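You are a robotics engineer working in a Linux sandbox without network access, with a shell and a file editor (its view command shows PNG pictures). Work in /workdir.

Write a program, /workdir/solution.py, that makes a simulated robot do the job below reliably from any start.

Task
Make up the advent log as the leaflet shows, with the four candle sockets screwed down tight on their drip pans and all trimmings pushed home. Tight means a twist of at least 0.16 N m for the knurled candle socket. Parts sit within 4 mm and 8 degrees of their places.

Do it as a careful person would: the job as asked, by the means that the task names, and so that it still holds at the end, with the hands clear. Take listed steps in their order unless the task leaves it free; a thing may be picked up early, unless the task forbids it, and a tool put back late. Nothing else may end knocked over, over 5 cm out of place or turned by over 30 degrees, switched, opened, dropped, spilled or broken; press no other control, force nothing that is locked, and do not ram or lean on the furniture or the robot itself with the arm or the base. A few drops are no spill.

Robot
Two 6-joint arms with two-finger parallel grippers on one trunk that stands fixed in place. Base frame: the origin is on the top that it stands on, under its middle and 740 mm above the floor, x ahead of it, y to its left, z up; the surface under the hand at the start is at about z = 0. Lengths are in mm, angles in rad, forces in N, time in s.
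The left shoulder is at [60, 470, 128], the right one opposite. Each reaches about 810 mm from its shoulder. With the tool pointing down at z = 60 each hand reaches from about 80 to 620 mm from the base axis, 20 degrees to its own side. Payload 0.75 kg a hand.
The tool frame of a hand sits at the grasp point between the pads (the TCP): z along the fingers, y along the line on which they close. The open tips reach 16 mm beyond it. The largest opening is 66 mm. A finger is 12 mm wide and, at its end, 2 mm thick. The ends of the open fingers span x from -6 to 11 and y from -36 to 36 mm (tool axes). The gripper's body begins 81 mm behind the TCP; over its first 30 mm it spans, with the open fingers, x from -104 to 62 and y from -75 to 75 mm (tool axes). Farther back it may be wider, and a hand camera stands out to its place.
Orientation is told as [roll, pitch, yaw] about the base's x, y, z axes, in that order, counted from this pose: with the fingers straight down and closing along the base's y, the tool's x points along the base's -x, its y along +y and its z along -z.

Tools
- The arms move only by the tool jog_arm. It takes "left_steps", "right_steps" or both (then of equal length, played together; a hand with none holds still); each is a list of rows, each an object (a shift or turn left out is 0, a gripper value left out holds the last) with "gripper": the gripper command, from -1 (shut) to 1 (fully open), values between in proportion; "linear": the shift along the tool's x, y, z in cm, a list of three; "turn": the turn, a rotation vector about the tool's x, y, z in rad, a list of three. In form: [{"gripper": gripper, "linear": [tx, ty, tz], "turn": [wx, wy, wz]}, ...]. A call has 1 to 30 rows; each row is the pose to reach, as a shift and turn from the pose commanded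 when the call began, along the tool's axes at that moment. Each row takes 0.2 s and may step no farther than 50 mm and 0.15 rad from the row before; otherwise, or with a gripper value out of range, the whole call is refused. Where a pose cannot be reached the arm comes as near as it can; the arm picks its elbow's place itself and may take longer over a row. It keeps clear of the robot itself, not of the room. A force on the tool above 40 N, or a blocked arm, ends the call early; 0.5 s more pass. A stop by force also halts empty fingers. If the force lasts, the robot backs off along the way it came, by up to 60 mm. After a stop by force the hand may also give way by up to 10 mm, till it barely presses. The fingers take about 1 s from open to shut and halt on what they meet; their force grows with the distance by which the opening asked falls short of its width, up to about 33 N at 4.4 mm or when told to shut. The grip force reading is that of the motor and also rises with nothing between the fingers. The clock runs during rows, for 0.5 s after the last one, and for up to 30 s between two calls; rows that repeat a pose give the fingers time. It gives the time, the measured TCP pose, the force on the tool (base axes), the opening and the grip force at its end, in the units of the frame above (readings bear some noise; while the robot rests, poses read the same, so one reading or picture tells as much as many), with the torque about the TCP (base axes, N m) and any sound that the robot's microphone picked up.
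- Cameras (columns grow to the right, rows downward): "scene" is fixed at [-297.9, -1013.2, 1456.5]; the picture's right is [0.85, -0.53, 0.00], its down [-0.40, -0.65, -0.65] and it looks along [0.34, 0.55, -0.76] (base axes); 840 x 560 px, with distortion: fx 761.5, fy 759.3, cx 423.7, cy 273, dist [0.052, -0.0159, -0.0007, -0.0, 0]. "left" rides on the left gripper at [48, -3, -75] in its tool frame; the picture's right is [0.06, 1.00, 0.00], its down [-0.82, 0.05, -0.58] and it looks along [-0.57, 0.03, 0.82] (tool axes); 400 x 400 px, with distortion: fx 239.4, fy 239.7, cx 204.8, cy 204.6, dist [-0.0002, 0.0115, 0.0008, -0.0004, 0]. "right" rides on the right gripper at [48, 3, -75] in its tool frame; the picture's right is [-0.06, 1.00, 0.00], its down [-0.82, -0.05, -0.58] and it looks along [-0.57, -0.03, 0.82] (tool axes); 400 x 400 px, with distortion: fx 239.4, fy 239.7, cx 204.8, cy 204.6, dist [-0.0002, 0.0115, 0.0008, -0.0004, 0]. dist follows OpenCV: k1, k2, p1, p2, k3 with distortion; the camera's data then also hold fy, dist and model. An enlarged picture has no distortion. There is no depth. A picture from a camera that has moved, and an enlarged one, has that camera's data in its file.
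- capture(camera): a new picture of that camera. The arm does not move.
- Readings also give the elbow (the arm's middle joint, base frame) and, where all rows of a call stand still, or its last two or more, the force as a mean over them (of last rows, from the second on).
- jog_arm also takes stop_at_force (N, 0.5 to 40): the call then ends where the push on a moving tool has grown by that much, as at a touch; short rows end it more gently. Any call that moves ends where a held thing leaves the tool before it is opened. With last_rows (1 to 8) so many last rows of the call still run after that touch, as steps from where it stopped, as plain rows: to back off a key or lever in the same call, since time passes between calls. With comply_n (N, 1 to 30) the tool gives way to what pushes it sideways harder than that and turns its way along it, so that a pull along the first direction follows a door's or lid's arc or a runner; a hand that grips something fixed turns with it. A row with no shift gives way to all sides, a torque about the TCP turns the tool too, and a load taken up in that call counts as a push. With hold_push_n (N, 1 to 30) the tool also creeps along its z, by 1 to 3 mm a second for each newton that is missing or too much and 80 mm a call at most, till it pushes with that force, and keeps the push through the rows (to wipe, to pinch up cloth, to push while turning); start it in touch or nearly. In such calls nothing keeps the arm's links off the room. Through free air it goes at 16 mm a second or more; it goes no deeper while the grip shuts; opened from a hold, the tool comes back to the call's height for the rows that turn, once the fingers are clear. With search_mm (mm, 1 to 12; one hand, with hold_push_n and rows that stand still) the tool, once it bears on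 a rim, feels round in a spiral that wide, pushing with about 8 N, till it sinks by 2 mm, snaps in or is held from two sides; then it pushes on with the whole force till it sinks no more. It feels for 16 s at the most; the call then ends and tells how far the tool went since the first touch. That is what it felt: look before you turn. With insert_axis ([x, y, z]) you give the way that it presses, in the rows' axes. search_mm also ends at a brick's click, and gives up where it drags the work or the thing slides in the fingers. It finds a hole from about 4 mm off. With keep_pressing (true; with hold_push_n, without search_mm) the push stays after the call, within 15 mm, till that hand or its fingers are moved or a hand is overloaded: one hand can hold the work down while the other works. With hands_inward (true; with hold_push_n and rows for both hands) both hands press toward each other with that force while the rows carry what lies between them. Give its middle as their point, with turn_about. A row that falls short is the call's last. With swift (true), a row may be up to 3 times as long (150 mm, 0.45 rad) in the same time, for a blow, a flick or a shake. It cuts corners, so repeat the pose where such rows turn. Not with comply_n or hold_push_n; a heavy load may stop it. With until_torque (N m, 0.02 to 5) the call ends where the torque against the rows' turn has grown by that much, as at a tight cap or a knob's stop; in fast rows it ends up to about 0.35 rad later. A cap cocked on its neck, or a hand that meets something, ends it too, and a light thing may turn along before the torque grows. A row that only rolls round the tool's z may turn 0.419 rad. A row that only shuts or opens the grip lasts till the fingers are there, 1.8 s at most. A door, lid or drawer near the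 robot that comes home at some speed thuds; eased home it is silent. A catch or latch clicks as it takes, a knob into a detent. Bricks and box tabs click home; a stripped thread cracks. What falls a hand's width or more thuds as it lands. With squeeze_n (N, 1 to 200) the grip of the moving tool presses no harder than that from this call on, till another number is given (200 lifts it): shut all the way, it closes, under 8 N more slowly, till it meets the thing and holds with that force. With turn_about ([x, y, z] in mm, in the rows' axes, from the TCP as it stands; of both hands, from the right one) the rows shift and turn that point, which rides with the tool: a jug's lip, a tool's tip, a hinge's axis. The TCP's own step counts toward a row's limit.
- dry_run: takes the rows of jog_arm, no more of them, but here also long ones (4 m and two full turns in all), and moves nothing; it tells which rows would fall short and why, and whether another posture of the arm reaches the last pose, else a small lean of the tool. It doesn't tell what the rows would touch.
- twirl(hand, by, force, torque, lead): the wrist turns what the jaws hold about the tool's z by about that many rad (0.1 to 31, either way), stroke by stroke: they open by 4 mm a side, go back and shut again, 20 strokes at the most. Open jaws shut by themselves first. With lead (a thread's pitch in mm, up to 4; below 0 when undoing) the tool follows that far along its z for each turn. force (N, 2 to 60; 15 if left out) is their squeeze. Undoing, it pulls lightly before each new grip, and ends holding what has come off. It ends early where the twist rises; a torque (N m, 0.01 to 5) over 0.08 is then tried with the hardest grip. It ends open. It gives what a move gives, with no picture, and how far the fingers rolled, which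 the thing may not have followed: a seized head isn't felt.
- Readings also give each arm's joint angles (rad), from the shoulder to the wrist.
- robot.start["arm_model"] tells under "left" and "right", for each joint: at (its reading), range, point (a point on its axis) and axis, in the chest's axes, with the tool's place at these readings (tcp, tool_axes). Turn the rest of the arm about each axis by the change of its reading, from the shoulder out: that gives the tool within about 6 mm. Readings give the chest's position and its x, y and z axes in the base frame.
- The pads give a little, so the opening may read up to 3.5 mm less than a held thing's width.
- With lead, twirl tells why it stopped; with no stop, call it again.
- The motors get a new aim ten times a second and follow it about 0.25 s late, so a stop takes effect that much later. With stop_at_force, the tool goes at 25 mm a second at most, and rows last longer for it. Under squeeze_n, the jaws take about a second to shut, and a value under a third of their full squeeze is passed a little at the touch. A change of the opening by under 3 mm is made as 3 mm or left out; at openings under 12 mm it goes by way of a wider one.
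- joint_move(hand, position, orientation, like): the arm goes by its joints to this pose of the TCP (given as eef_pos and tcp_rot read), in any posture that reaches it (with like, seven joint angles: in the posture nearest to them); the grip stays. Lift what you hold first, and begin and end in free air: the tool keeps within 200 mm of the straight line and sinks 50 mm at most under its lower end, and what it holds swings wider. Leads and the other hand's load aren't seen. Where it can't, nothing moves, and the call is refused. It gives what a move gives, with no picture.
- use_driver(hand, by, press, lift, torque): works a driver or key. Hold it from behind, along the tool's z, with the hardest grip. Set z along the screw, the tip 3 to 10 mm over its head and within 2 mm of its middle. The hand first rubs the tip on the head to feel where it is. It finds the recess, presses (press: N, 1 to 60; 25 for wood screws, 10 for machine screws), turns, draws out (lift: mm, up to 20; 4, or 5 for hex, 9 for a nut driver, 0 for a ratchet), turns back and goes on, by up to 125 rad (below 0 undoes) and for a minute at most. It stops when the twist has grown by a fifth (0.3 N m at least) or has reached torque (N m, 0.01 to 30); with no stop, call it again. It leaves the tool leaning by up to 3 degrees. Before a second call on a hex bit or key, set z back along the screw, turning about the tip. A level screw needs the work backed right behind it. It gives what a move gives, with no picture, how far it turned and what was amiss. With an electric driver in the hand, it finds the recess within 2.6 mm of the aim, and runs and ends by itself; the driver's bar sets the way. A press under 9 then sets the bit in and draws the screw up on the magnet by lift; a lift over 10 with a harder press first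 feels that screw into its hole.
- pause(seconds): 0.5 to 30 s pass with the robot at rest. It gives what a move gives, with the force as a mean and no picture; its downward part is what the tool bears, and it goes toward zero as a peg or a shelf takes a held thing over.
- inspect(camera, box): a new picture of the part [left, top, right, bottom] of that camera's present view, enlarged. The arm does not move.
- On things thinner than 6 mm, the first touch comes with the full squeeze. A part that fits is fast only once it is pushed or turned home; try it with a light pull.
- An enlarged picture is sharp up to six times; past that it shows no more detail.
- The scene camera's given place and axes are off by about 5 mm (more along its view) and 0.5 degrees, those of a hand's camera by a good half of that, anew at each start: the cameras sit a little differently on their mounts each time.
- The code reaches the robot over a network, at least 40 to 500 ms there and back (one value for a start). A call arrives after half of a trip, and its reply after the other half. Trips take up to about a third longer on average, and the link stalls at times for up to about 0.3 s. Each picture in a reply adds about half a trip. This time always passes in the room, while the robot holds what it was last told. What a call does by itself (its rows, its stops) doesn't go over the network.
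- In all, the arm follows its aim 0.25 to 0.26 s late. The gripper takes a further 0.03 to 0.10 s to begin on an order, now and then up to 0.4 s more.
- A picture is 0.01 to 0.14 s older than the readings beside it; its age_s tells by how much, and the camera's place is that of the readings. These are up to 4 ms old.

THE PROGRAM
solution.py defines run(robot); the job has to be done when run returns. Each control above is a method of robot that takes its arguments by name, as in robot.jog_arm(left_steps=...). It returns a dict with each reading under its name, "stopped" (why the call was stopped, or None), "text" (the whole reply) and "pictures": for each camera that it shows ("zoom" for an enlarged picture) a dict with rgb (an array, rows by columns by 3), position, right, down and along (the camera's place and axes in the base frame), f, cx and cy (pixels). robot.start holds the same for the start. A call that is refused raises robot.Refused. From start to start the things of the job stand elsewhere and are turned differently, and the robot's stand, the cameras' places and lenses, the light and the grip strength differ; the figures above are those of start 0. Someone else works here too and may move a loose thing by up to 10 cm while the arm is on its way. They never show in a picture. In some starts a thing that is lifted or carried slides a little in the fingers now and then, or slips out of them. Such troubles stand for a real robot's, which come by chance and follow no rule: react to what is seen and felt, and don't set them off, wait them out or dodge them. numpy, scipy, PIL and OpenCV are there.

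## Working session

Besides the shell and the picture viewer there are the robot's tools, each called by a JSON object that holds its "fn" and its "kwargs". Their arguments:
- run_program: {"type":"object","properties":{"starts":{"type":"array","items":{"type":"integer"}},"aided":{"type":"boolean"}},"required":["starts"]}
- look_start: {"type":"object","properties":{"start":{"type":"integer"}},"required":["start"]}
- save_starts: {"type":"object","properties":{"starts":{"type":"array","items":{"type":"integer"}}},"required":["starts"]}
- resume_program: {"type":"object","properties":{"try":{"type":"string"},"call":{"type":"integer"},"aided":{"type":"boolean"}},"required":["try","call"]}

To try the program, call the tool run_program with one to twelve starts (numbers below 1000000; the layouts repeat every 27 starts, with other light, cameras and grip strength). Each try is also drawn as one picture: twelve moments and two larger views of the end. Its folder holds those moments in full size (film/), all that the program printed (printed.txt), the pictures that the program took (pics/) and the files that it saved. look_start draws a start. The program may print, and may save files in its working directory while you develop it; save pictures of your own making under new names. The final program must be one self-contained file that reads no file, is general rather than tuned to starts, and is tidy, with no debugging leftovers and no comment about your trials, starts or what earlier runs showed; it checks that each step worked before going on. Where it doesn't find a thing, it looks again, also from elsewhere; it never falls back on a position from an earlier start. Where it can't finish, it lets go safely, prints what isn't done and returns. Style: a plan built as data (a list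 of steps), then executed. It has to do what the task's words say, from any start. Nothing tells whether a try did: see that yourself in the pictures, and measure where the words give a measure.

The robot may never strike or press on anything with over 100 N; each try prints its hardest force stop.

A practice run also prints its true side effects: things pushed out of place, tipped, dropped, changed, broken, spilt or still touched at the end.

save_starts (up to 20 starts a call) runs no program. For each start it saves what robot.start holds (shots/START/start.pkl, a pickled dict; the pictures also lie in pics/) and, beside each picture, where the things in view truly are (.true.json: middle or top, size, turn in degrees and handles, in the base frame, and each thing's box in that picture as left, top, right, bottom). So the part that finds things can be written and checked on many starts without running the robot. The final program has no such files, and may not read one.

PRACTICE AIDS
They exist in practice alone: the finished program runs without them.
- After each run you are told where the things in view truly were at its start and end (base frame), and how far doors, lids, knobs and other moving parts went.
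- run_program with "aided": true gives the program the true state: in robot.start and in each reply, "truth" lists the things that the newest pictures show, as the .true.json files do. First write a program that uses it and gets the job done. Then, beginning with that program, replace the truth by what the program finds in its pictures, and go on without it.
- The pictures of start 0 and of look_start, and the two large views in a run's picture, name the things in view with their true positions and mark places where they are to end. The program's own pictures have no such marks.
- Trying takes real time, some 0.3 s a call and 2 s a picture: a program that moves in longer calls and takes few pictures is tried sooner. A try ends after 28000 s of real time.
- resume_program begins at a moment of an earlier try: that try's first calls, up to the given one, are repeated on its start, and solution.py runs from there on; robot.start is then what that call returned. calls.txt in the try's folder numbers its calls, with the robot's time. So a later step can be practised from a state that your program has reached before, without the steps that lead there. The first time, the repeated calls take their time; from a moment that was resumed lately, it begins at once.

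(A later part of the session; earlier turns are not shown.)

```bash
cd /workdir && cat src/a_geometry.py src/b_solids.py src/c_arm.py
```

```text
import contextlib
import functools
import itertools
import math
from dataclasses import dataclass, field

import cv2
import numpy as np
from scipy import ndimage
from scipy.optimize import least_squares
from scipy.sparse.csgraph import dijkstra
from scipy.spatial import ConvexHull
from scipy.spatial.transform import Rotation

# ---------------------------------------------------------------- geometry

X, Y, Z = np.eye(3)
DOWN = np.diag([-1.0, 1.0, -1.0])
rad = np.radians


class Trouble(Exception):
    """A step did not work out."""


def norm(v):
    return np.linalg.norm(v, axis=-1)


def unit(v):
    v = np.asarray(v, float)
    return v / np.maximum(norm(v), 1e-12)[..., None]


def turn(vector):
    """Rotation matrix of a rotation vector, or of each one in a stack."""
    vector = np.array(vector, float)
    if vector.ndim == 1:
        return cv2.Rodrigues(vector)[0]
    return Rotation.from_rotvec(vector).as_matrix()


def turn_vector(matrix):
    return Rotation.from_matrix(matrix).as_rotvec()


def turn_onto(a, b):
    """The least rotation that takes direction a to direction b."""
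    axis = np.cross(a, b)
    if norm(axis) < 1e-9:
        axis = np.cross(a, [0.3, 0.5, 0.8])
    return turn(unit(axis) * angle_between(a, b))


def angle_between(a, b):
    return np.arccos(np.clip(np.sum(unit(a) * unit(b), -1), -1, 1))


def frame(rotation=np.eye(3), position=(0, 0, 0)):
    """A 4 x 4 pose, or a stack of them."""
    rotation, position = np.asarray(rotation, float), np.asarray(position, float)
    pose = np.zeros(np.broadcast_shapes(rotation.shape[:-2], position.shape[:-1]) + (4, 4))
    pose[..., :3, :3], pose[..., :3, 3], pose[..., 3, 3] = rotation, position, 1
    return pose


def inverse(pose):
    back = np.swapaxes(pose[..., :3, :3], -1, -2)
    return frame(back, -(back @ pose[..., :3, 3:])[..., 0])


def apply(pose, points):
    """Points given in a pose's axes, in the outer frame."""
    points = np.asarray(points, float)
    if points.ndim == 1:
        return pose[..., :3, :3] @ points + pose[..., :3, 3]
    return points @ np.swapaxes(pose[..., :3, :3], -1, -2) + pose[..., None, :3, 3]


def shifted(pose, shift):
    return frame(pose[..., :3, :3], pose[..., :3, 3] + shift)


def nudged(pose, change):
    """The pose shifted by change[:3] and turned about its origin by change[3:]."""
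    return frame(turn(change[3:6]) @ pose[:3, :3], pose[:3, 3] + change[:3])


def flat(x, y, yaw, z=0.0):
    return frame(turn(Z * yaw), (x, y, z))


def between(a, b, fractions):
    """Poses on the straight way from a to b."""
    t = np.asarray(fractions, float)[:, None]
    spin = turn_vector(b[:3, :3] @ a[:3, :3].T)
    return frame(turn(t * spin) @ a[:3, :3], a[:3, 3] + t * (b[:3, 3] - a[:3, 3]))


# -------------------------------------------------------------- kinematics

SIDES = {"left": 1, "right": -1}
JOINT_AXES = (2, 1, 1, 2, 1, 2)
LINKS = np.array([[0, 0, 0], [0, 0, 0], [59.55, 0, 300], [0, 0, 200], [0, 0, 100], [0, 0, 104.8]])
TOOL_LENGTH = 95.0
LINK_MASSES = (0.8, 0.32, 0.41, 0.12, 0.55)


class Chain:
    """One arm's joints: waist, shoulder, elbow, forearm roll, wrist pitch, wrist roll."""

    def __init__(self, name, start):
        model = start["arm_model"][name]
        self.shoulder = np.round(np.add(start["chest position"], model["point"][1]))
        self.footing = np.eye(3)
        self.signs = np.where(np.equal(JOINT_AXES, 2), -SIDES[name], 1)
        limits = np.delete(np.array(model["range"]), 2, 0) * self.signs[:, None]
        self.low, self.high = limits.min(1), limits.max(1)

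    def from_reading(self, angles):
        return np.delete(np.asarray(angles, float), 2) * self.signs

    def to_reading(self, q):
        return np.insert(q * self.signs, 2, 0.0)

    def forward(self, q):
        """The tool pose, and each joint's place and axis."""
        q = np.asarray(q, float)
        rotation = np.broadcast_to(self.footing, q.shape[:-1] + (3, 3))
        place, places, axes = self.shoulder, [], []
        for j, k in enumerate(JOINT_AXES):
            place = place + rotation @ LINKS[j]
            places.append(place)
            axes.append(rotation[..., k])
            a, b = (k + 1) % 3, (k + 2) % 3
            cos, sin = np.cos(q[..., j, None]), np.sin(q[..., j, None])
            old, rotation = rotation, rotation.copy()
            rotation[..., a] = cos * old[..., a] + sin * old[..., b]
            rotation[..., b] = cos * old[..., b] - sin * old[..., a]
        tool = frame(rotation, place + rotation[..., 2] * TOOL_LENGTH)
        return tool, np.stack(places, -2), np.stack(axes, -2)

    def tool(self, q):
        return self.forward(q)[0]

    def solve(self, tool, like=None):
        """Joint angles for tool poses, with the wrist as in `like`; NaN beyond reach."""
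        rotation = self.footing.T @ tool[..., :3, :3]
        wrist = (tool[..., :3, 3] - self.shoulder) @ self.footing - rotation[..., 2] * (LINKS[5, 2] + TOOL_LENGTH)
        upper, fore = norm(LINKS[2]), LINKS[3, 2] + LINKS[4, 2]
        crook = math.atan2(LINKS[2, 0], LINKS[2, 2])
        cos = (norm(wrist) ** 2 - upper ** 2 - fore ** 2) / (2 * upper * fore)
        bend = np.arccos(np.where(np.abs(cos) < 1, cos, np.nan))
        waist = np.arctan2(wrist[..., 1], wrist[..., 0])
        lean = (np.arctan2(norm(wrist[..., :2]), wrist[..., 2])
                - np.arctan2(fore * np.sin(bend), upper + fore * np.cos(bend)))
        cw, sw, cp, sp = np.cos(waist), np.sin(waist), np.cos(lean + bend), np.sin(lean + bend)
        forearm = np.stack([np.stack([cw * cp, sw * cp, -sp], -1), np.stack([-sw, cw, 0 * cw], -1),
                            np.stack([cw * sp, sw * sp, cp], -1)], -2)
        m = forearm @ rotation
        roll = np.arctan2(m[..., 1, 2], m[..., 0, 2])
        flip = np.where(np.cos(roll - (0 if like is None else like[..., 3])) < 0, -1, 1)
        return np.stack([waist, lean - crook, bend + crook,
                         np.arctan2(flip * m[..., 1, 2], flip * m[..., 0, 2]),
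                         flip * np.arccos(np.clip(m[..., 2, 2], -1, 1)),
                         np.arctan2(flip * m[..., 2, 1], -flip * m[..., 2, 0])], -1)

    def load(self, q):
        """The torque that gravity puts on each joint (N m)."""
        _, places, axes = self.forward(q)
        centres = (places[..., 1:, :] + places[..., [2, 3, 4, 5, 5], :]) / 2
        torque = np.zeros(np.shape(q))
        for link, mass in enumerate(LINK_MASSES):
            lever = centres[..., link, None, :] - places[..., :link + 2, :]
            axis = axes[..., :link + 2, :]
            moment = axis[..., 1] * lever[..., 0] - axis[..., 0] * lever[..., 1]
            torque[..., :link + 2] += moment * mass * 9.81e-3
        return torque

    def within_limits(self, q, spare):
        return np.all((q > self.low + spare) & (q < self.high - spare), -1)


# ------------------------------------------------------------------ solids

class Solid:
    """A convex body: its corners, and the planes that bound it."""

    def __init__(self, corners, planes=None):
        self.corners = np.asarray(corners, float)
        self.planes = np.unique(ConvexHull(self.corners).equations.round(4), axis=0) if planes is None else planes
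        self.low, self.high = self.corners.min(0), self.corners.max(0)

    def at(self, pose):
        return Solid(apply(pose, self.corners), self.planes @ inverse(pose))

    def distance(self, points):
        return (points @ self.planes[:, :3].T + self.planes[:, 3]).max(-1)

    def hides(self, points, eyes, margin=0.0):
        """Which lines from the points to the eyes pass through the body."""
        start = points @ self.planes[:, :3].T + self.planes[:, 3] - margin
        rate = (eyes - points) @ self.planes[:, :3].T
        with np.errstate(divide="ignore", invalid="ignore"):
            crossing = -start / rate
        enter = np.where(rate < 0, crossing, 0).max(-1)
        return np.maximum(enter, 0) < np.minimum(np.where(rate >= 0, crossing, 1).min(-1), 1)


def block(low, high):
    return Solid(list(itertools.product(*zip(low, high))))


def rings(profile, count):
    """Points of a body of revolution, from (height, radius) pairs."""
    angles = np.linspace(0, 2 * np.pi, count, endpoint=False)
    return np.concatenate([np.stack([r * np.cos(angles), r * np.sin(angles), np.full(count, float(z))], 1)
                           for z, r in profile])


def fill(low, high, radius):
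    """Balls (x, y, z, radius) that fill a box."""
    axes = [np.linspace(a + radius, b - radius, max(2, math.ceil((b - a) / radius / 1.6))) if b - a > 2.01 * radius
            else [(a + b) / 2] for a, b in zip(low, high)]
    return np.array([[*centre, 1.1 * radius] for centre in itertools.product(*axes)])


FINGER_SECTIONS = np.array([[16, -3, 9, 0, 2.5], [-40, -28, 26, 4, 23], [-53, -33, 28, 5, 25], [-78, -25, 20, 5, 25]])
BODY_BOXES = (((-32, -75, -100), (14, 75, -76), 12), ((-40, -22, -225), (22, 22, -98), 22),
              ((-115, -32, -135), (-50, 32, -90), 16), ((14, -10, -95), (62, 10, -73), 10))


def finger_balls():
    balls, z = [], 16.0
    while z > -70:
        left, right, inner, outer = (np.interp(-z, -FINGER_SECTIONS[:, 0], column) for column in FINGER_SECTIONS.T[1:])
        radius = max((outer - inner) / 2, 1.6)
        balls.append(fill((left, inner, z - 2 * radius), (right, inner + 2 * radius, z), radius))
        z -= 1.5 * radius
    return np.concatenate(balls)


FINGER_BALLS = finger_balls()
BODY_BALLS = np.concatenate([fill(*box) for box in BODY_BOXES])
FINGERS = [Solid([(x, side * y, z) for z, *sizes in FINGER_SECTIONS for x in sizes[:2] for y in sizes[2:]])
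           for side in (1, -1)]
BODY = [block(low, high) for low, high, _ in BODY_BOXES]
FOREARM = Solid(rings([(-40, 36), (340, 36)], 8))
FINGER_SIDES = np.repeat([1, -1, 0], [len(FINGER_BALLS), len(FINGER_BALLS), len(BODY_BALLS)])


def hand_balls(gap):
    finger = FINGER_BALLS + (0, gap / 2, 0, 0)
    return np.concatenate([finger, finger * (1, -1, 1, 1), BODY_BALLS])


def finger_solids(tool, gap):
    return [finger.at(tool @ frame(position=Y * side * gap / 2)) for finger, side in zip(FINGERS, (1, -1))]


def clearance(points, radii, solids, limit=30.0):
    """The least gap between each set of balls and the solids, up to a limit."""
    gaps = np.full(points.shape[:-2], limit).reshape(-1)
    radii = np.broadcast_to(radii, points.shape[:-1]).ravel()
    count, points = points.shape[-2], points.reshape(-1, 3)
    bottoms = points[:, 2] - radii - limit
    for solid in solids:
        near = np.flatnonzero(bottoms < solid.high[2])
        for k in (1, 0):
            middle, half = (solid.high[k] + solid.low[k]) / 2, (solid.high[k] - solid.low[k]) / 2
            near = near[np.abs(points[near, k] - middle) < half + radii[near] + limit]
        if len(near):
            np.minimum.at(gaps, near // count, solid.distance(points[near]) - radii[near])
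    return gaps


def hidden(points, eyes, solids, margin=0.0):
    points, eyes = np.broadcast_arrays(points, eyes)
    low, high = np.minimum(points, eyes).min(0), np.maximum(points, eyes).max(0)
    result = np.zeros(len(points), bool)
    for solid in solids:
        if np.all(solid.low - margin < high) and np.all(solid.high + margin > low):
            result |= solid.hides(points, eyes, margin)
    return result


def camera_pose(eye, target, top, raised=0.0):
    """A camera at `eye` that shows `target` so many rad above the picture's middle."""
    along = unit(np.subtract(target, eye))
    down = -unit(top - along * np.sum(along * top, -1)[..., None])
    return frame(np.stack([np.cross(down, along), down, along], -1) @ turn(X * -raised), eye)

# --------------------------------------------------------------------- arms

OPEN = 66.0
STRETCHED = 0.7
FULL_SQUEEZE = 200
USUAL_ANGLES = np.array([0, 0.2, 1.4, 0, 1.4, 0])
STIFFNESS = np.array([140.0, 220, 300, 70, 40, 10])


class Arm:
    """A soft arm. Poses are true ones: joint errors and friction are taken out here.

    `q` holds the joint readings and `aim` the angles last commanded.
    """

    def __init__(self, robot, name):
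        self.robot, self.name, self.side = robot, name, SIDES[name]
        self.told, self.chain = Chain(name, robot.start), Chain(name, robot.start)
        self.zero, self.flex, self.gain = np.zeros((3, 6))
        self.partner = self.held = self.grip = None
        self.width = 0.0
        self.read(robot.start)
        self.aim = self.q.copy()
        self.learnt = np.zeros((2, 6))
        picture = robot.start["pictures"][name]
        self.lens = picture["f"], picture["cx"], picture["cy"], picture["rgb"].shape[0]
        self.told_mount = frame(turn(Z * -0.06 * self.side) @ turn(Y * -0.6126) @ turn(Z * np.pi / 2),
                                (47.7, -2.8 * self.side, -75.0))
        self.mount = self.told_mount.copy()
        self.grey = np.array([0.1, 0.1])

    def read(self, reply):
        joints = self.chain.from_reading(reply[self.name + "_joint angles"])
        facing = Rotation.from_euler("xyz", reply[self.name + "_tcp_rot"]).as_matrix() @ DOWN
        self.q = self.agreed(joints, frame(facing, reply[self.name + "_eef_pos"]), 0.5)
        self.gap = reply[self.name + "_finger_gap"]
        self.force = np.array(reply[self.name + "_wrist_force"])
        self.torque = np.array(reply[self.name + "_ft_torque"])
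        self.reply = reply
        if self.held:
            self.held.pose = self.pose @ self.grip

    def call(self, control, **arguments):
        try:
            reply = getattr(self.robot, control)(**arguments)
        except self.robot.Refused as why:
            raise Trouble(f"the {self.name} arm refused {control}: {why}") from None
        self.read(reply)
        if self.partner:
            self.partner.read(reply)

    def agreed(self, q, tool, weight):
        """Joint readings, bettered by a reading of the tool's pose."""
        change = self.told.solve(tool, q) - q
        return q + weight * change if np.all(np.abs(change) < rad(1.0)) else q

    def true_angles(self, q=None):
        q = self.q if q is None else q
        return q + self.error(q)

    def read_angles(self, true):
        return true - self.error(true - self.zero)

    def error(self, q):
        return self.zero + self.gain * (q - USUAL_ANGLES) + self.flex * self.told.load(q)

    @property
    def pose(self):
        return self.chain.tool(self.true_angles())

    @property
    def camera(self):
        return self.pose @ self.mount

    def lead(self, q, heading):
        """How far the aim must lie from q for joints that slide that way (-1 to 1)."""
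        load = self.chain.load(q)[..., 1, None]
        shoulder = np.eye(6)[1]
        rising = rad([0.19, 0.35, 0.10, 0.20, 0.20, 0.22] - 0.09 * load * shoulder) + self.learnt[0]
        falling = rad([-0.19, -0.70, -0.86, -0.15, -0.35, -0.22] - 0.285 * load * shoulder) + self.learnt[1]
        return (rising + falling) / 2 + heading * (rising - falling) / 2

    def learn(self, heading):
        """Take each joint's friction from where a free move has just left it."""
        surprise = np.clip(self.aim - self.q - self.lead(self.q, heading), -rad(0.3), rad(0.3))
        self.learnt += 0.45 * surprise * np.array([heading > 0, heading < 0])
        self.learnt = np.clip(self.learnt, -rad(0.6), rad(0.6))

    def swing(self, true):
        """Go by the joints to these true angles, through free air.

        Where that is refused, or an arm at full stretch reads its own friction as a force, go on row by row.
        """
        goal = self.read_angles(true)
        aim = goal + self.lead(goal, np.clip((goal - self.q) / rad(0.5), -1, 1))
        tool = self.told.tool(aim)
        try:
            self.call("joint_move", hand=self.name, position=tool[:3, 3].tolist(),
                      orientation=Rotation.from_matrix(tool[:3, :3] @ DOWN).as_euler("xyz").tolist(),
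                      like=self.chain.to_reading(aim).tolist())
        except Trouble:
            pass
        else:
            self.aim = aim
            if not (self.q[2] < STRETCHED and "force" in (self.reply["stopped"] or "")):
                return self.check()
            self.resync()
        self.command(list(np.linspace(self.aim, aim, 3 + int(14 * np.abs(aim - self.aim).max()))[1:]))

    def check(self):
        """Make sure that the last move went as it was told."""
        stopped = self.reply["stopped"]
        if stopped and "left the tool" in stopped:
            self.held = None
        if stopped or np.abs(self.q - self.aim).max() > rad(12):
            self.resync()
            raise Trouble(f"the {self.name} arm {stopped or 'did not follow'}")

    def resync(self):
        """Reckon the aim anew after a call that has changed it by itself."""
        self.aim = self.q + self.lead(self.q, 0)

    def command(self, aims, **options):
        """Run through these commanded joint angles, one a row, or more rows where the step is long."""
        while aims:
            tools = [self.told.tool(self.aim)]
            while aims and len(tools) <= 30:
                step = inverse(tools[-1]) @ self.told.tool(aims[0])
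                share = 1 / max(1.0, norm(step[:3, 3]) / 35, norm(turn_vector(step[:3, :3])) / 0.12)
                self.aim = aims.pop(0) if share == 1 else self.aim + share * (aims[0] - self.aim)
                tools.append(self.told.tool(self.aim))
            self.jog([{"linear": (step[:3, 3] / 10).tolist(), "turn": turn_vector(step[:3, :3]).tolist()}
                      for step in inverse(tools[0]) @ np.array(tools[1:])], **options)
            self.check()

    def jog(self, rows, **options):
        self.call("jog_arm", **{self.name + "_steps": rows}, **options)

    def path(self, *targets, step=12.0):
        """Joint readings along the straight ways from pose to pose, or None if the arm cannot follow them."""
        poses = [self.pose]
        for target in targets:
            length = norm(target[:3, 3] - poses[-1][:3, 3])
            swivel = norm(turn_vector(target[:3, :3] @ poses[-1][:3, :3].T))
            count = max(1, math.ceil(length / step), math.ceil(swivel / 0.07))
            poses += list(between(poses[-1], target, np.arange(1, count + 1) / count))
        path = [self.true_angles()]
        for pose in poses[1:]:
            path.append(self.chain.solve(pose, path[-1]))
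        path = self.read_angles(np.array(path))
        if self.chain.within_limits(path[1:], 0.0).all() and np.abs(np.diff(path, axis=0)).max() < 0.6:
            return path
        return None

    def glide(self, *targets, step=12.0, free=True, **options):
        """Go straight from pose to pose in rows of `step` mm, with the friction made up for."""
        path = self.path(*targets, step=step)
        if path is None:
            raise Trouble(f"the {self.name} arm cannot reach there")
        aims, aim, at, heading = [], self.aim, path[0], np.zeros(6)
        for goal in path[1:]:
            moving = np.abs(goal - at) > rad(0.06)
            heading = np.where(moving, np.sign(goal - at), heading)
            aim = np.where(moving, goal + self.lead(goal, heading), aim)
            at = np.where(moving, goal, at)
            aims.append(aim)
        self.command(aims + aims[-1:], **options)
        if free:
            self.learn(heading)

    def withdraw(self, *shifts):
        """Move off by the first of these shifts that the arm can make."""
        for shift in shifts:
            if self.path(shifted(self.pose, shift), step=6.0) is not None:
                return self.glide(shifted(self.pose, shift), step=6.0, free=False)

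    def roll_to(self, angle, step=0.4, **options):
        """Turn the wrist alone; tells whether it got there without a stop on torque."""
        while abs(angle - self.aim[5]) > 1e-6:
            by = np.clip(angle - self.aim[5], -29 * step, 29 * step)
            self.aim = self.aim + by * np.eye(6)[5]
            self.jog([{"turn": [0, 0, float(t)]} for t in np.linspace(0, by, 2 + int(abs(by) / step))[1:]], **options)
            if self.reply["stopped"] and options:
                say('  roll stop', extra(self.reply), 'aim-q', np.degrees(self.aim - self.q), 'lead', np.degrees(self.lead(self.q, 0))) #dev
                self.resync()
                return False
            self.check()
        return True

    @property
    def twist(self):
        """The torque against a turn of the wrist (N m)."""
        return -self.torque @ self.told.tool(self.q)[:3, 2]

    def relax(self):
        """Aim where the joints are in balance, so that they neither creep nor press."""
        self.command([self.q + self.lead(self.q, 0)])

    def press(self, pose, point, force):
        """Aim at a pose, and lean on it with a force straight down through a point."""
        true = self.chain.solve(pose, self.true_angles())
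        _, places, axes = self.chain.forward(true)
        q = self.read_angles(true)
        aim = q + self.lead(q, 0) - np.cross(axes, point - places)[:, 2] * force / 1000 / STIFFNESS
        self.command([(self.aim + aim) / 2] + [aim] * 3)

    def fingers(self, gap, squeeze=FULL_SQUEEZE):
        """Set the opening (mm); gives the opening that is reached."""
        self.jog([{"gripper": float(np.clip(2 * gap / OPEN - 1, -1, 1))}], squeeze_n=squeeze)
        return self.gap

    def look(self, point=None, radius=0.0):
        """A picture of the whole view, or enlarged about a ball of this radius."""
        f, cx, cy, size = self.lens
        box = [0, 0, size, size]
        if point is not None:
            x, y, depth = apply(inverse(self.camera), point)
            half = int(np.clip(f * radius / max(depth, 1) * (1 + (x * x + y * y) / depth ** 2) ** 0.5, 45, size / 2))
            u, v = (int(np.clip(c + f * t / max(depth, 1), half, size - half)) for c, t in ((cx, x), (cy, y)))
            box = [u - half, v - half, u + half, v + half]
        picture = self.robot.inspect(camera=self.name, box=box)["pictures"]["zoom"]
        return View(picture, self)


def given_camera(picture):
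    u, _, vt = np.linalg.svd(np.stack([picture["right"], picture["down"], picture["along"]], 1))
    return frame(u @ vt, picture["position"])


class View:
    """A picture from a hand camera, with the joint readings at which it was taken."""

    def __init__(self, picture, arm):
        self.rgb = np.asarray(picture["rgb"])
        self.f, self.centre = picture["f"], np.array([picture["cx"], picture["cy"]]) - 0.5
        self.arm, self.gap, self.maps = arm, arm.gap, None
        self.q = arm.agreed(arm.q, given_camera(picture) @ inverse(arm.told_mount), 1.0)
        self.place()

    def place(self):
        self.tool = self.arm.chain.tool(self.arm.true_angles(self.q))
        self.pose = self.tool @ self.arm.mount

    def project(self, points):
        local = (np.asarray(points, float) - self.pose[:3, 3]) @ self.pose[:3, :3]
        return self.centre + self.f * local[..., :2] / np.maximum(local[..., 2:], 1.0)

    def rays(self, pixels):
        plane = (np.asarray(pixels, float) - self.centre) / self.f
        return unit(np.concatenate([plane, np.ones_like(plane[..., :1])], -1)) @ self.pose[:3, :3].T

    def on_level(self, pixels, height):
        rays, eye = self.rays(pixels), self.pose[:3, 3]
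        return eye + rays * (height - eye[2]) / np.minimum(rays[..., 2:], -1e-3)
```

```bash
cd /workdir && cat src/e1_parts.py src/e2_fit.py src/e3_survey.py
```

```text
# -------------------------------------------------------------------- parts

BRASS, RED, GREEN, SCALES, WOOD, PLANK, PAPER, CREASE = range(8)
NEAR, FAR, ROUND = 1, -1, 0


@dataclass
class Grip:
    """Where a part may be held; one that costs nothing also serves to fit it.

    The fingers close along the part's y, tipped by one of `skews` toward its axis and turned by one of `spins` about it.
    """
    height: float
    width: float
    cost: float = 0.0
    skews: tuple = (0,)
    spins: tuple = (0,)


class Kind:
    """A sort of thing, as convex pieces stacked along its z from the foot: (material, profile or corners).

    `middle` is the height and `size` the radius of its coloured body, `rests` the tilts at which it
    may lie (degrees). A dish is told by its `circles` instead of its outline: (height, radius, the
    half that shows, material).
    """

    def __init__(self, name, pieces, middle=0.0, size=0.0, rests=(), grips=(), seen=None, circles=()):
        self.name, self.middle, self.size, self.rests, self.grips = name, Z * middle, size, rests, grips
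        self.materials = [material for material, _ in pieces]
        self.colour = self.materials[-1]
        fine, coarse = ([rings(shape, count) if len(shape[0]) == 2 else np.array(shape, float) for shape in shapes]
                        for shapes, count in (([seen] if seen else [s for _, s in pieces], 40),
                                              ([s for _, s in pieces], 12)))
        self.pieces, self.solids = fine, [Solid(corners) for corners in coarse]
        self.circles = circles
        self.corners = np.concatenate(coarse)
        self.height = self.corners[:, 2].max()
        self.balls = np.c_[self.corners, np.zeros(len(self.corners))]


def star_point(k, centre=68.0, long=24.0, short=10.3, half=5.0):
    angles = 2 * np.pi * (k + np.array([-0.5, 0, 0.5, 0])) / 5
    return [(r * np.sin(a), y, centre + r * np.cos(a)) for a, r in zip(angles, (short, long, short, 0))
            for y in (-half, half)]


def slab(name, length, width, thickness):
    corners = list(itertools.product((-length / 2, length / 2), (-width / 2, width / 2), (thickness, 0)))
    return Kind(name, [(PLANK, corners)], thickness, seen=corners[::2])


STEM = [(WOOD, [(0, 1.7), (3, 3), (18, 3)]), (WOOD, [(18, 7.4), (27, 7.4)])]
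STEM_GRIPS = [Grip(22, 14.8, 0.6), Grip(10, 6, 1.0)]
STAR_GRIPS = [Grip(height, width, cost, spins=(90, 78, 102, 66, 114, 54, 126))
              for height, width, cost in ((38, 6, 0.6), (22, 14.8, 0.8), (10, 6, 1.2))]
BALL = [(43 - 14.8 * np.cos(a), 14.8 * np.sin(a)) for a in np.linspace(0.2, 3.0, 11)]
PAN = Kind("drip pan", [(BRASS, [(0, 8), (4, 27), (11, 27)])], 6, 27, (0, 30), [Grip(7.5, 54)],
           circles=[(11, 26.7, FAR, BRASS), (11, 26.4, NEAR, CREASE), (4.2, 27, NEAR, CREASE), (3.8, 25, FAR, CREASE),
                    (1.5, 3.35, ROUND, CREASE)])
SOCKET = Kind("socket", [(BRASS, [(0, 8.1), (10.5, 8.1)]), (BRASS, [(10.5, 8.3), (14.3, 13), (23, 13.7), (35, 13.1)])],
              21, 14, (90, 0, 180), [Grip(23, 27.4), Grip(4, 16.2, 0.6), Grip(17.5, 35, 0.3, (-90, 90))])
CANDLE = Kind("candle", [(RED, [(0, 10.5), (91.5, 10.5), (102, 1.5)])], 58, 11, (0, 90),
              [Grip(56, 21), Grip(80, 21, 0.6), Grip(14, 21, 1.0)])
TREE = Kind("tree", STEM + [(GREEN, [(36, 15.5), (38.5, 16), (93.5, 1.7)])], 54, 13, (0, 104, 40),
            [Grip(42, 32), Grip(58, 25, 0.6), Grip(72, 17.5, 1.0)] + STEM_GRIPS)
STAR = Kind("star", STEM + [(WOOD, [(27, 3), (58, 3)])] + [(BRASS, star_point(k)) for k in range(5)], 68, 14,
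            (0, 92, 40), [Grip(70, 10)] + STAR_GRIPS)
CONE = Kind("pine cone", STEM + [(SCALES, [(27.5, 12), (33.5, 16.8), (43, 17.6), (57, 13.7), (67, 5.3)])], 46, 17,
            (0, 90, 40, 118),
            [Grip(42, 35), Grip(42, 37, 0.5, (-25, 25)), Grip(44.5, 41, 0.9, (-50, 50))] + STEM_GRIPS)
BAUBLE = Kind("bauble", STEM + [(RED, BALL)], 43, 14, (0, 73, 40),
              [Grip(43, 29.6), Grip(43, 29.6, 0.4, (-22, 22, -44, 44))] + STEM_GRIPS)
FLOWER = Kind("poinsettia", STEM + [(RED, [(35, 6), (41, 23.6), (48, 13)])], 42, 22, (0, 58, 150, 180),
              [Grip(41, 50)] + STEM_GRIPS)
STOCK = {PAN: 4, SOCKET: 4, CANDLE: 4, TREE: 2, STAR: 1, CONE: 2, BAUBLE: 2, FLOWER: 1}
LEFT_BOARD, RIGHT_BOARD = slab("left board", 275, 192, 18), slab("right board", 275, 168, 18)
CARD = [(x, y, z) for x, z in ((0, 0), (148.5, 258)) for y in (-210, 210)]
LEAFLET = Kind("leaflet", [(PAPER, CARD + [(x + 5, y, z) for x, y, z in CARD]),
                           (PAPER, [(x, y, z) for x, z in ((0, 0), (148.5, 258), (200, 0)) for y in (-120, 120)])], seen=CARD)


@dataclass(eq=False)
class Part:
    """A thing in its pose. It is `sure` once it has been seen from close by, and has a `home` once it is fitted."""
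    kind: Kind
    pose: np.ndarray
    score: float = 0.0
    quality: float = 0.0
    bias: float = 0.0
    sure: bool = False
    home: bool = False
    stuck: int = 0

    @property
    def middle(self):
        return apply(self.pose, self.kind.middle)

    @property
    def foot(self):
        return self.pose[:3, 3]

    @property
    def axis(self):
        return self.pose[:3, 2]

    @property
    def tilt(self):
        return angle_between(self.axis, Z)

    @property
    def solids(self):
        return [solid.at(self.pose) for solid in self.kind.solids]


# ------------------------------------------------------------------- seeing

def ramp(values, low, high):
    return np.clip((values - low) / (high - low), 0, 1)


def blur(image, sigma):
    return cv2.GaussianBlur(image, (0, 0), max(sigma, 0.3))


def grey_of(views):
    """The colour cast of a camera, from the grey table top in its pictures."""
    logs = np.log(np.concatenate([view.rgb[:140:4, ::4].reshape(-1, 3) for view in views]) + 4.0)
    ratios = -np.diff(logs[(logs.min(1) > 4.2) & (logs.max(1) < 5.4)], axis=1)
    ratios = ratios[(ratios[:, 1] < np.percentile(ratios[:, 1], 15) + 0.12) & (ratios[:, 0] < 0.4)]
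    return np.median(ratios, 0)


def tints(logs, view):
    """Red over green, and green over blue, without the camera's cast."""
    return np.moveaxis(-np.diff(logs, axis=2) - view.arm.grey, 2, 0).astype("f")


def roughness(grey, scale):
    """Texture that runs both ways, so that plain edges do not count."""
    down, across = np.gradient(blur(grey, 0.45 * scale) * max(scale, 1))
    xx, yy, xy = (blur(product, max(2.2 * scale, 1.6)) for product in (across ** 2, down ** 2, across * down))
    return np.sqrt(np.maximum((xx + yy) / 2 - np.hypot((xx - yy) / 2, xy), 0)) / np.clip(scale / 1.3, 0.55, 1)


def materials(view, distance):
    """For each pixel: its tones, and how much it looks like each material (0 to 255)."""
    if view.maps is None:
        scale = float(view.f / distance)
        rgb = blur(view.rgb.astype("f"), max(0.6, 0.15 * scale))
        logs, soft = np.log(rgb + 6), np.log(blur(rgb, 0.8 * scale) + 6)
        (warm, yellow), (soft_warm, soft_yellow) = tints(logs, view), tints(soft, view)
        gleam = cv2.morphologyEx(logs[..., 1], cv2.MORPH_TOPHAT, disc(3 * scale + 2))
        brass = np.maximum.reduce([ramp(yellow, 0.48, 0.72), ramp(rgb[..., 1], 236, 248),
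                                   ramp(yellow - 1.5 * warm, 0.2, 0.35) * ramp(rgb[..., 0], 170, 220),
                                   ramp(gleam, 0.1, 0.25) * ramp(rgb[..., 1], 140, 180)])
        red = ramp(warm - yellow, 0.1, 0.28) * ramp(warm, 0.15, 0.3)
        green = ramp(-soft_warm, 0.03, 0.16)
        scales = (ramp(roughness(logs[..., 1], scale), 0.04, 0.085) * (1 - ramp(soft_yellow, 0.2, 0.36))
                  * (1 - blur(red, 0.8 * scale)) * (1 - green) * (1 - ramp(soft[..., 1], 4.9, 5.2)))
        scales = cv2.erode(blur(ramp(scales, 0.1, 0.7).astype("f"), 0.8 * scale), disc(14 * scale))
        scales = cv2.dilate(scales, disc(11.5 * scale))
        plank = ramp(yellow, 0.1, 0.2) * ramp(warm, 0.04, 0.11) * (1 - ramp(yellow, 0.7, 0.9)) * (1 - red)
        stem_warm, stem_yellow = tints(np.log(blur(rgb, 0.35 * scale) + 6), view)
        stem = (ramp(stem_warm - 0.5 * stem_yellow, 0.035, 0.07) * ramp(stem_yellow - 0.8 * stem_warm, 0.0, 0.07)
                * (1 - ramp(stem_yellow, 0.6, 0.8)))
        paper = (1 - ramp(yellow, 0.12, 0.25)) * ramp(logs[..., 1], 4.6, 5.0)
        tones = np.dstack([logs.mean(2), 2.5 * warm, 2.5 * yellow])
        view.maps = tones, (255 * np.array([brass, red, green, scales, stem, plank, paper, plank]) + 0.5).astype("u1")
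    return view.maps


def circle_points(kind, pose, view, spacing):
    """Points on those edges of a dish that show: places, normals in the picture, materials."""
    eye, found = apply(inverse(pose), view.pose[:3, 3]), []
    for height, radius, half, material in kind.circles:
        points = rings([(height, radius)], int(2 * np.pi * radius / spacing) + 12)
        facing = np.sum(points[:, :2] * (eye - points)[:, :2], 1)
        shows = half * facing >= 0
        if material == CREASE and height < kind.height and half != NEAR:
            rim = points + (eye - points) * (kind.height - height) / max(eye[2] - height, 1.0)
            shows &= norm(rim[:, :2]) < norm(kind.corners[:, :2]).max() - 2
        pixels = view.project(apply(pose, points))
        normals = unit((np.roll(pixels, -1, 0) - np.roll(pixels, 1, 0))[:, ::-1] * (-1, 1))
        found.append((apply(pose, points[shows]), normals[shows], np.full(shows.sum(), material)))
    return [np.concatenate(column) for column in zip(*found)]


def silhouette_points(kind, pose, view, spacing):
    """Points on the outlines of a part's pieces that its other pieces leave free."""
    eye = apply(inverse(pose), view.pose[:3, 3])
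    step = spacing * view.f / norm(eye - kind.middle)
    hulls, found = [], []
    for piece in kind.pieces:
        places = apply(pose, piece)
        pixels = view.project(places)
        order = cv2.convexHull(pixels.astype("f"), returnPoints=False)[:, 0]
        order = np.r_[order, order[0]]
        edges = np.diff(pixels[order], axis=0)
        run = np.r_[0, np.cumsum(norm(edges))]
        count = int(np.clip(run[-1] / step, 3, 400))
        at = (np.arange(count) + 0.5) * run[-1] / count
        edge = np.searchsorted(run, at) - 1
        share = ((at - run[edge]) / (run[edge + 1] - run[edge]))[:, None]
        normals = unit(edges[:, ::-1] * (1, -1))
        hulls.append((normals, np.sum(normals * pixels[order[:-1]], 1)))
        found.append((places[order[edge]] * (1 - share) + places[order[edge + 1]] * share, normals[edge]))
    owner = np.repeat(np.arange(len(found)), [len(places) for places, _ in found])
    places, normals = (np.concatenate(column) for column in zip(*found))
    pixels, material = view.project(places), np.array(kind.materials)[owner]
    seen = np.ones(len(places), bool)
    for j, (sides, offsets) in enumerate(hulls):
        inside = ((pixels + normals * 0.5 * step / spacing) @ sides.T < offsets).all(1) & (owner != j)
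        low, high = kind.pieces[j][:, 2].min(), kind.pieces[j][:, 2].max()
        nearer = np.where(owner < j, eye[2] > low, eye[2] < high)
        seen &= ~(inside & (nearer | (material == kind.materials[j])))
    return places[seen], normals[seen], material[seen]


def outline(kind, pose, view, solids, spacing):
    """Points on the visible edges of a part: places, pixels, outward normals, materials."""
    places, normals, material = (circle_points if kind.circles else silhouette_points)(kind, pose, view, spacing)
    pixels = view.project(places)
    seen = np.all((pixels > 2) & (pixels < len(view.rgb) - 3), 1)
    if seen.any():
        seen[seen] = ~hidden(places[seen], view.pose[:3, 3], solids, -0.5)
    return places[seen], pixels[seen], normals[seen], material[seen]


def edge_evidence(view, distance, pixels, normals, material, reach):
    """For each outline point: how far out along its normal the best edge lies (mm), and how good it is."""
    tones, layers = materials(view, distance)
    scale, step = view.f / distance, reach / 8
    narrow, middling, wide = (int(np.clip(round(max(mm, px / scale) / step), least, 24))
                              for mm, px, least in ((0.7, 1.3, 2), (1.5, 2.5, 3), (3.0, 3.5, 4)))
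    offsets = (np.arange(-8 - wide, 8 + wide) + 0.5) * step
    lines = (pixels[:, None] + normals[:, None] * offsets[:, None] * scale).astype("f")
    samples = np.zeros(lines.shape[:2] + (4,), "f")
    samples[..., 1:] = cv2.remap(tones, lines, None, cv2.INTER_LINEAR, borderMode=cv2.BORDER_REPLICATE)
    for m in np.unique(material):
        samples[material == m, :, 0] = cv2.remap(layers[m], lines[material == m], None, cv2.INTER_LINEAR) / 255
    total = np.cumsum(np.concatenate([0 * samples[:, :1], samples], 1), 1)

    def mean(width):
        return (total[:, wide + width:wide + width + 17] - total[:, wide:wide + 17]) / width

    inner, outer = ramp(mean(-wide)[..., 0], 0.15, 0.7), mean(middling)[..., 0]
    contrast = norm((mean(narrow) - mean(-narrow))[..., 1:])
    contrast = np.where((material == SCALES)[:, None], 0.6, contrast / (contrast + 0.3))
    plain = (material == PAPER)[:, None]
    evidence = inner * np.where(plain, 0.2 * (1 - outer) + 0.8 * contrast, (1 - 0.7 * outer) * (0.4 + 0.7 * contrast))
    evidence = np.where((material == CREASE)[:, None], contrast - 0.3, evidence - np.where(plain, 0.18, 0.25))
    best = (evidence[:, 1:-1] - 0.1 * (np.arange(-7, 8) / 8) ** 2).argmax(1) + 1
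    before, peak, after = (evidence[np.arange(len(best)), best + k] for k in (-1, 0, 1))
    fine = np.clip(0.5 * (after - before) / np.maximum(2 * peak - before - after, 1e-3), -1, 1)
    return (best - 8 + fine) * step, peak


def in_the_way(view, point, solids):
    solids = list(solids) + finger_solids(view.tool, view.gap)
    return [solid for solid in solids if solid.hides(point[None], view.pose[:3, 3], 50.0)[0]]


def fit(part, scenes, reaches, freedom=(8, 8, 8, 0.4, 0.4, 0.4), spacing=2.0, play=0.7, axes=np.eye(3)):
    """Fit a part's outline to pictures; `scenes` pairs each with the solids that may hide the part.

    `freedom` is how far the part may shift along and turn about `axes`, `play` how far each picture may be off (mm).
    """
    kind, count = part.kind, 6 + 2 * len(scenes)
    centred = frame(position=kind.middle)
    pose, slips = part.pose @ centred, np.zeros((len(scenes), 2))
    anchor, both = pose, np.kron(np.eye(2), axes)
    stiffness = np.diag(1 / np.square(np.r_[freedom, np.repeat(play * np.ones(len(scenes)), 2)]))
    stiffness[:6, :6] = both @ stiffness[:6, :6] @ both.T
    for reach in reaches:
        table = [np.zeros((0, count + 3))]
        for k, (view, solids) in enumerate(scenes):
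            places, pixels, normals, material = outline(kind, pose @ inverse(centred), view, solids, spacing)
            if len(places) < 3:
                continue
            local = (places - view.pose[:3, 3]) @ view.pose[:3, :3]
            depth = local[:, 2].mean()
            miss, good = edge_evidence(view, depth, pixels + slips[k] * view.f / depth, normals, material, reach)
            push = np.c_[normals, -np.sum(normals * local[:, :2], 1) / local[:, 2]] @ view.pose[:3, :3].T
            ragged = (material == kind.colour) & (kind in (TREE, CONE, FLOWER))
            table.append(np.c_[push, np.cross(places - pose[:3, 3], push), np.kron(np.eye(len(scenes))[k], normals),
                               miss, good, np.where(ragged, 8.0, 1.0)])
        table = np.concatenate(table)
        rows, (miss, good, rough) = table[:, :count], table[:, count:].T
        drift = np.r_[pose[:3, 3] - anchor[:3, 3], turn_vector(pose[:3, :3] @ anchor[:3, :3].T), slips.ravel()]
        change = np.zeros(count)
        for tight in (1.0, 0.5, 0.25):
            spread = (tight * reach) ** 2 + 0.1 * rough
            weight = np.maximum(good, 0) * spacing / (spread + (miss - rows @ change) ** 2) / 3
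            change = np.linalg.solve((rows.T * weight) @ rows + stiffness, (rows.T * weight) @ miss - stiffness @ drift)
        pose, slips = nudged(pose, change), slips + change[6:].reshape(-1, 2)
    agreement = np.where(good > 0, good / (1 + (miss - rows @ change) ** 2 / rough), good).sum()
    return Part(kind, pose @ inverse(centred), agreement * spacing / len(scenes), agreement / (len(good) + 5))


# ------------------------------------------------------------------ finding

UPRIGHT = (6, 6, 6, 1e-3, 1e-3, 0.4)
LEVELS = np.array([10.0, 25, 40, 55, 70])


def unhidden(view):
    """Which pixels the fingers leave free."""
    free = np.ones(view.rgb.shape[:2], "u1")
    for finger in finger_solids(view.tool, view.gap):
        corners = np.clip(view.project(finger.corners), -2e4, 2e4)
        cv2.fillConvexPoly(free, cv2.convexHull(corners.astype("i")), 0)
    return cv2.erode(free, disc(7)).astype("f")


def colour_votes(views, grid):
    """For each point of a grid: how much it looks like brass, red, green and scales in the pictures."""
    total, weights = np.zeros(grid.shape[:-1] + (4,), "f"), np.full(grid.shape[:-1], 0.3, "f")
    for view in views:
        layers, free = np.dstack(materials(view, view.pose[2, 3])[1][:4]), unhidden(view)
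        for level, points in enumerate(grid):
            pixels = view.project(points).astype("f")
            weight = cv2.remap(free, pixels, None, cv2.INTER_NEAREST) * unit(view.pose[:3, 3] - points)[..., 2] ** 3
            total[level] += cv2.remap(layers, pixels, None, cv2.INTER_LINEAR) * weight[..., None] / 255
            weights[level] += weight
    return total / weights[..., None]


def scenes_of(point, views, solids, most=5):
    """The pictures that show a point best, each with the solids that may hide things near it."""
    ranked = []
    for view in views:
        pixel, line = view.project(point), view.pose[:3, 3] - point
        if np.all((pixel > 15) & (pixel < len(view.rgb) - 15)):
            near = in_the_way(view, point, solids)
            if not hidden(point[None], view.pose[:3, 3], [solid for solid in near if solid.distance(point) > 0])[0]:
                ranked.append((norm(line) / view.f / (0.5 + unit(line)[2]), view, near))
    return [entry[1:] for entry in sorted(ranked, key=lambda entry: entry[0])[:most]]


def upright(part):
    rotation = turn_onto(part.axis, Z) @ part.pose[:3, :3]
    return Part(part.kind, frame(rotation, part.middle - part.kind.middle), part.score, part.quality)


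def refine(part, scenes, reaches=(4, 3, 2, 1.5), spacing=1.5):
    """Fit closely; what is nearly upright is taken to stand straight."""
    part = fit(part, scenes, reaches, spacing=spacing)
    if part.tilt < (0.4 if part.kind is CONE else 0.12):
        part = fit(upright(part), scenes, reaches[-2:], UPRIGHT, spacing)
    return part


def credit(part, solids):
    """The score of a fit, less for floating in the air or sinking into what bears it."""
    corners = apply(part.pose, part.kind.corners)
    gap = clearance(corners[None], 0.0, solids)[0]
    if part.tilt < 0.3 and part.kind not in (PAN, SOCKET):
        gap = max(gap, min(gap + 18, part.foot[2], 0))
    return part.score - abs(part.score) * min(0.5, 0.06 * max(abs(gap) - 3, 0)) + 3.0 * (part.tilt < 0.3)


def recognise(kind, point, scenes, solids):
    """The best fit of a kind near a point, out of all the ways in which it may rest."""
    tries = []
    for tilt in kind.rests:
        count = (25 if tilt > 60 else 8) if kind is STAR else 10 if tilt % 180 else 1
        for yaw in np.arange(count) * (2 if tilt else 1) * np.pi / count:
            rotation = turn(Z * yaw) @ turn(X * rad(tilt))
            tries.append(Part(kind, frame(rotation, point - rotation @ kind.middle)))
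    for reaches, keep in (((10, 7), 8), ((6, 4), 3), ((4, 3), 1)):
        tries = [fit(part, scenes[:3 if keep > 3 else None], reaches, (8, 8, 8, 0.1, 0.1, 0.3), 3.0) for part in tries]
        tries = sorted(tries, key=lambda part: -credit(part, solids))[:keep]
    return refine(tries[0], scenes, (3, 2.5, 2), 2.0)


def find_parts(kinds, views, solids, known, centre, reach):
    """Whatever looks like one of these kinds, within `reach` of `centre` and apart from the known parts."""
    xs, ys = (np.arange(c - r, c + r, 4.0) for c, r in zip(centre, reach))
    grid = np.stack(np.meshgrid(xs, ys, LEVELS, indexing="ij"), -1).transpose(2, 0, 1, 3)
    votes = colour_votes(views, grid)
    for solid in solids + [solid for part in known for solid in part.solids]:
        near = np.all((grid > solid.low - 6) & (grid < solid.high + 6), -1)
        near[near] = solid.distance(grid[near]) < 3
        votes[near] = 0
    found = []
    for kind in kinds:
        soft = np.array([blur(level[..., kind.colour], kind.size / 8) for level in votes])
        best = soft.max(0)
        peaks = np.argwhere((best == ndimage.maximum_filter(best, 7)) & (best > 0.2))
        for i, j in sorted(peaks, key=lambda peak: -best[tuple(peak)])[:14]:
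            point = grid[soft[:, i, j].argmax(), i, j]
            scenes = scenes_of(point, views, solids)
            if len(scenes) > 1:
                part = recognise(kind, point, scenes, solids)
                free = min(solid.distance(part.middle) for solid in solids) > -8
                if free and part.quality > 0.05 and norm((part.middle - point)[:2]) < 30:
                    share = credit(part, solids) / part.score
                    found.append(Part(kind, part.pose, part.score * share, part.quality * min(share, 1)))
    return found


def sift(found, known, refuted):
    """Add to the known parts the best account of each other thing, up to the stock of each kind.

    `refuted` lists parts that a closer look has not borne out.
    """
    def trust(part):
        return 0.4 ** sum(other.kind is part.kind and norm(other.middle - part.middle) < 25 for other in refuted)

    apart, chosen = [], list(known)
    for part in sorted(found, key=lambda part: -part.score * trust(part)):
        if not any(overlap(part, other) for other in apart + known):
            apart.append(part)
    for part in sorted(apart, key=lambda part: -part.quality * part.score * trust(part) ** 2):
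        if sum(other.kind is part.kind for other in chosen) < STOCK[part.kind]:
            chosen.append(part)
    return chosen


def overlap(part, other):
    return min(min(solid.distance(a.middle) for solid in b.solids) for a, b in ((part, other), (other, part))) < 4


def find_fixture(kind, x, y, views):
    """Where a board or the leaflet stands, not far from (x, y)."""
    part = Part(kind, flat(x, y, 0))
    scenes = [(view, finger_solids(view.tool, view.gap)) for view in views
              if apply(inverse(view.pose) @ part.pose, kind.corners)[:, 2].min() > 30]
    tries = [fit(Part(kind, flat(x + dx, y + dy, 0)), scenes, (40, 30, 20, 12, 8, 5, 3, 3),
                 (50, 50, 0.01, 1e-4, 1e-4, 0.15), 8.0, 1.0) for dx, dy in ((0, 0), (-40, 40), (40, 40), (40, -40), (-40, -40))]
    return max(tries, key=lambda part: part.score)
```

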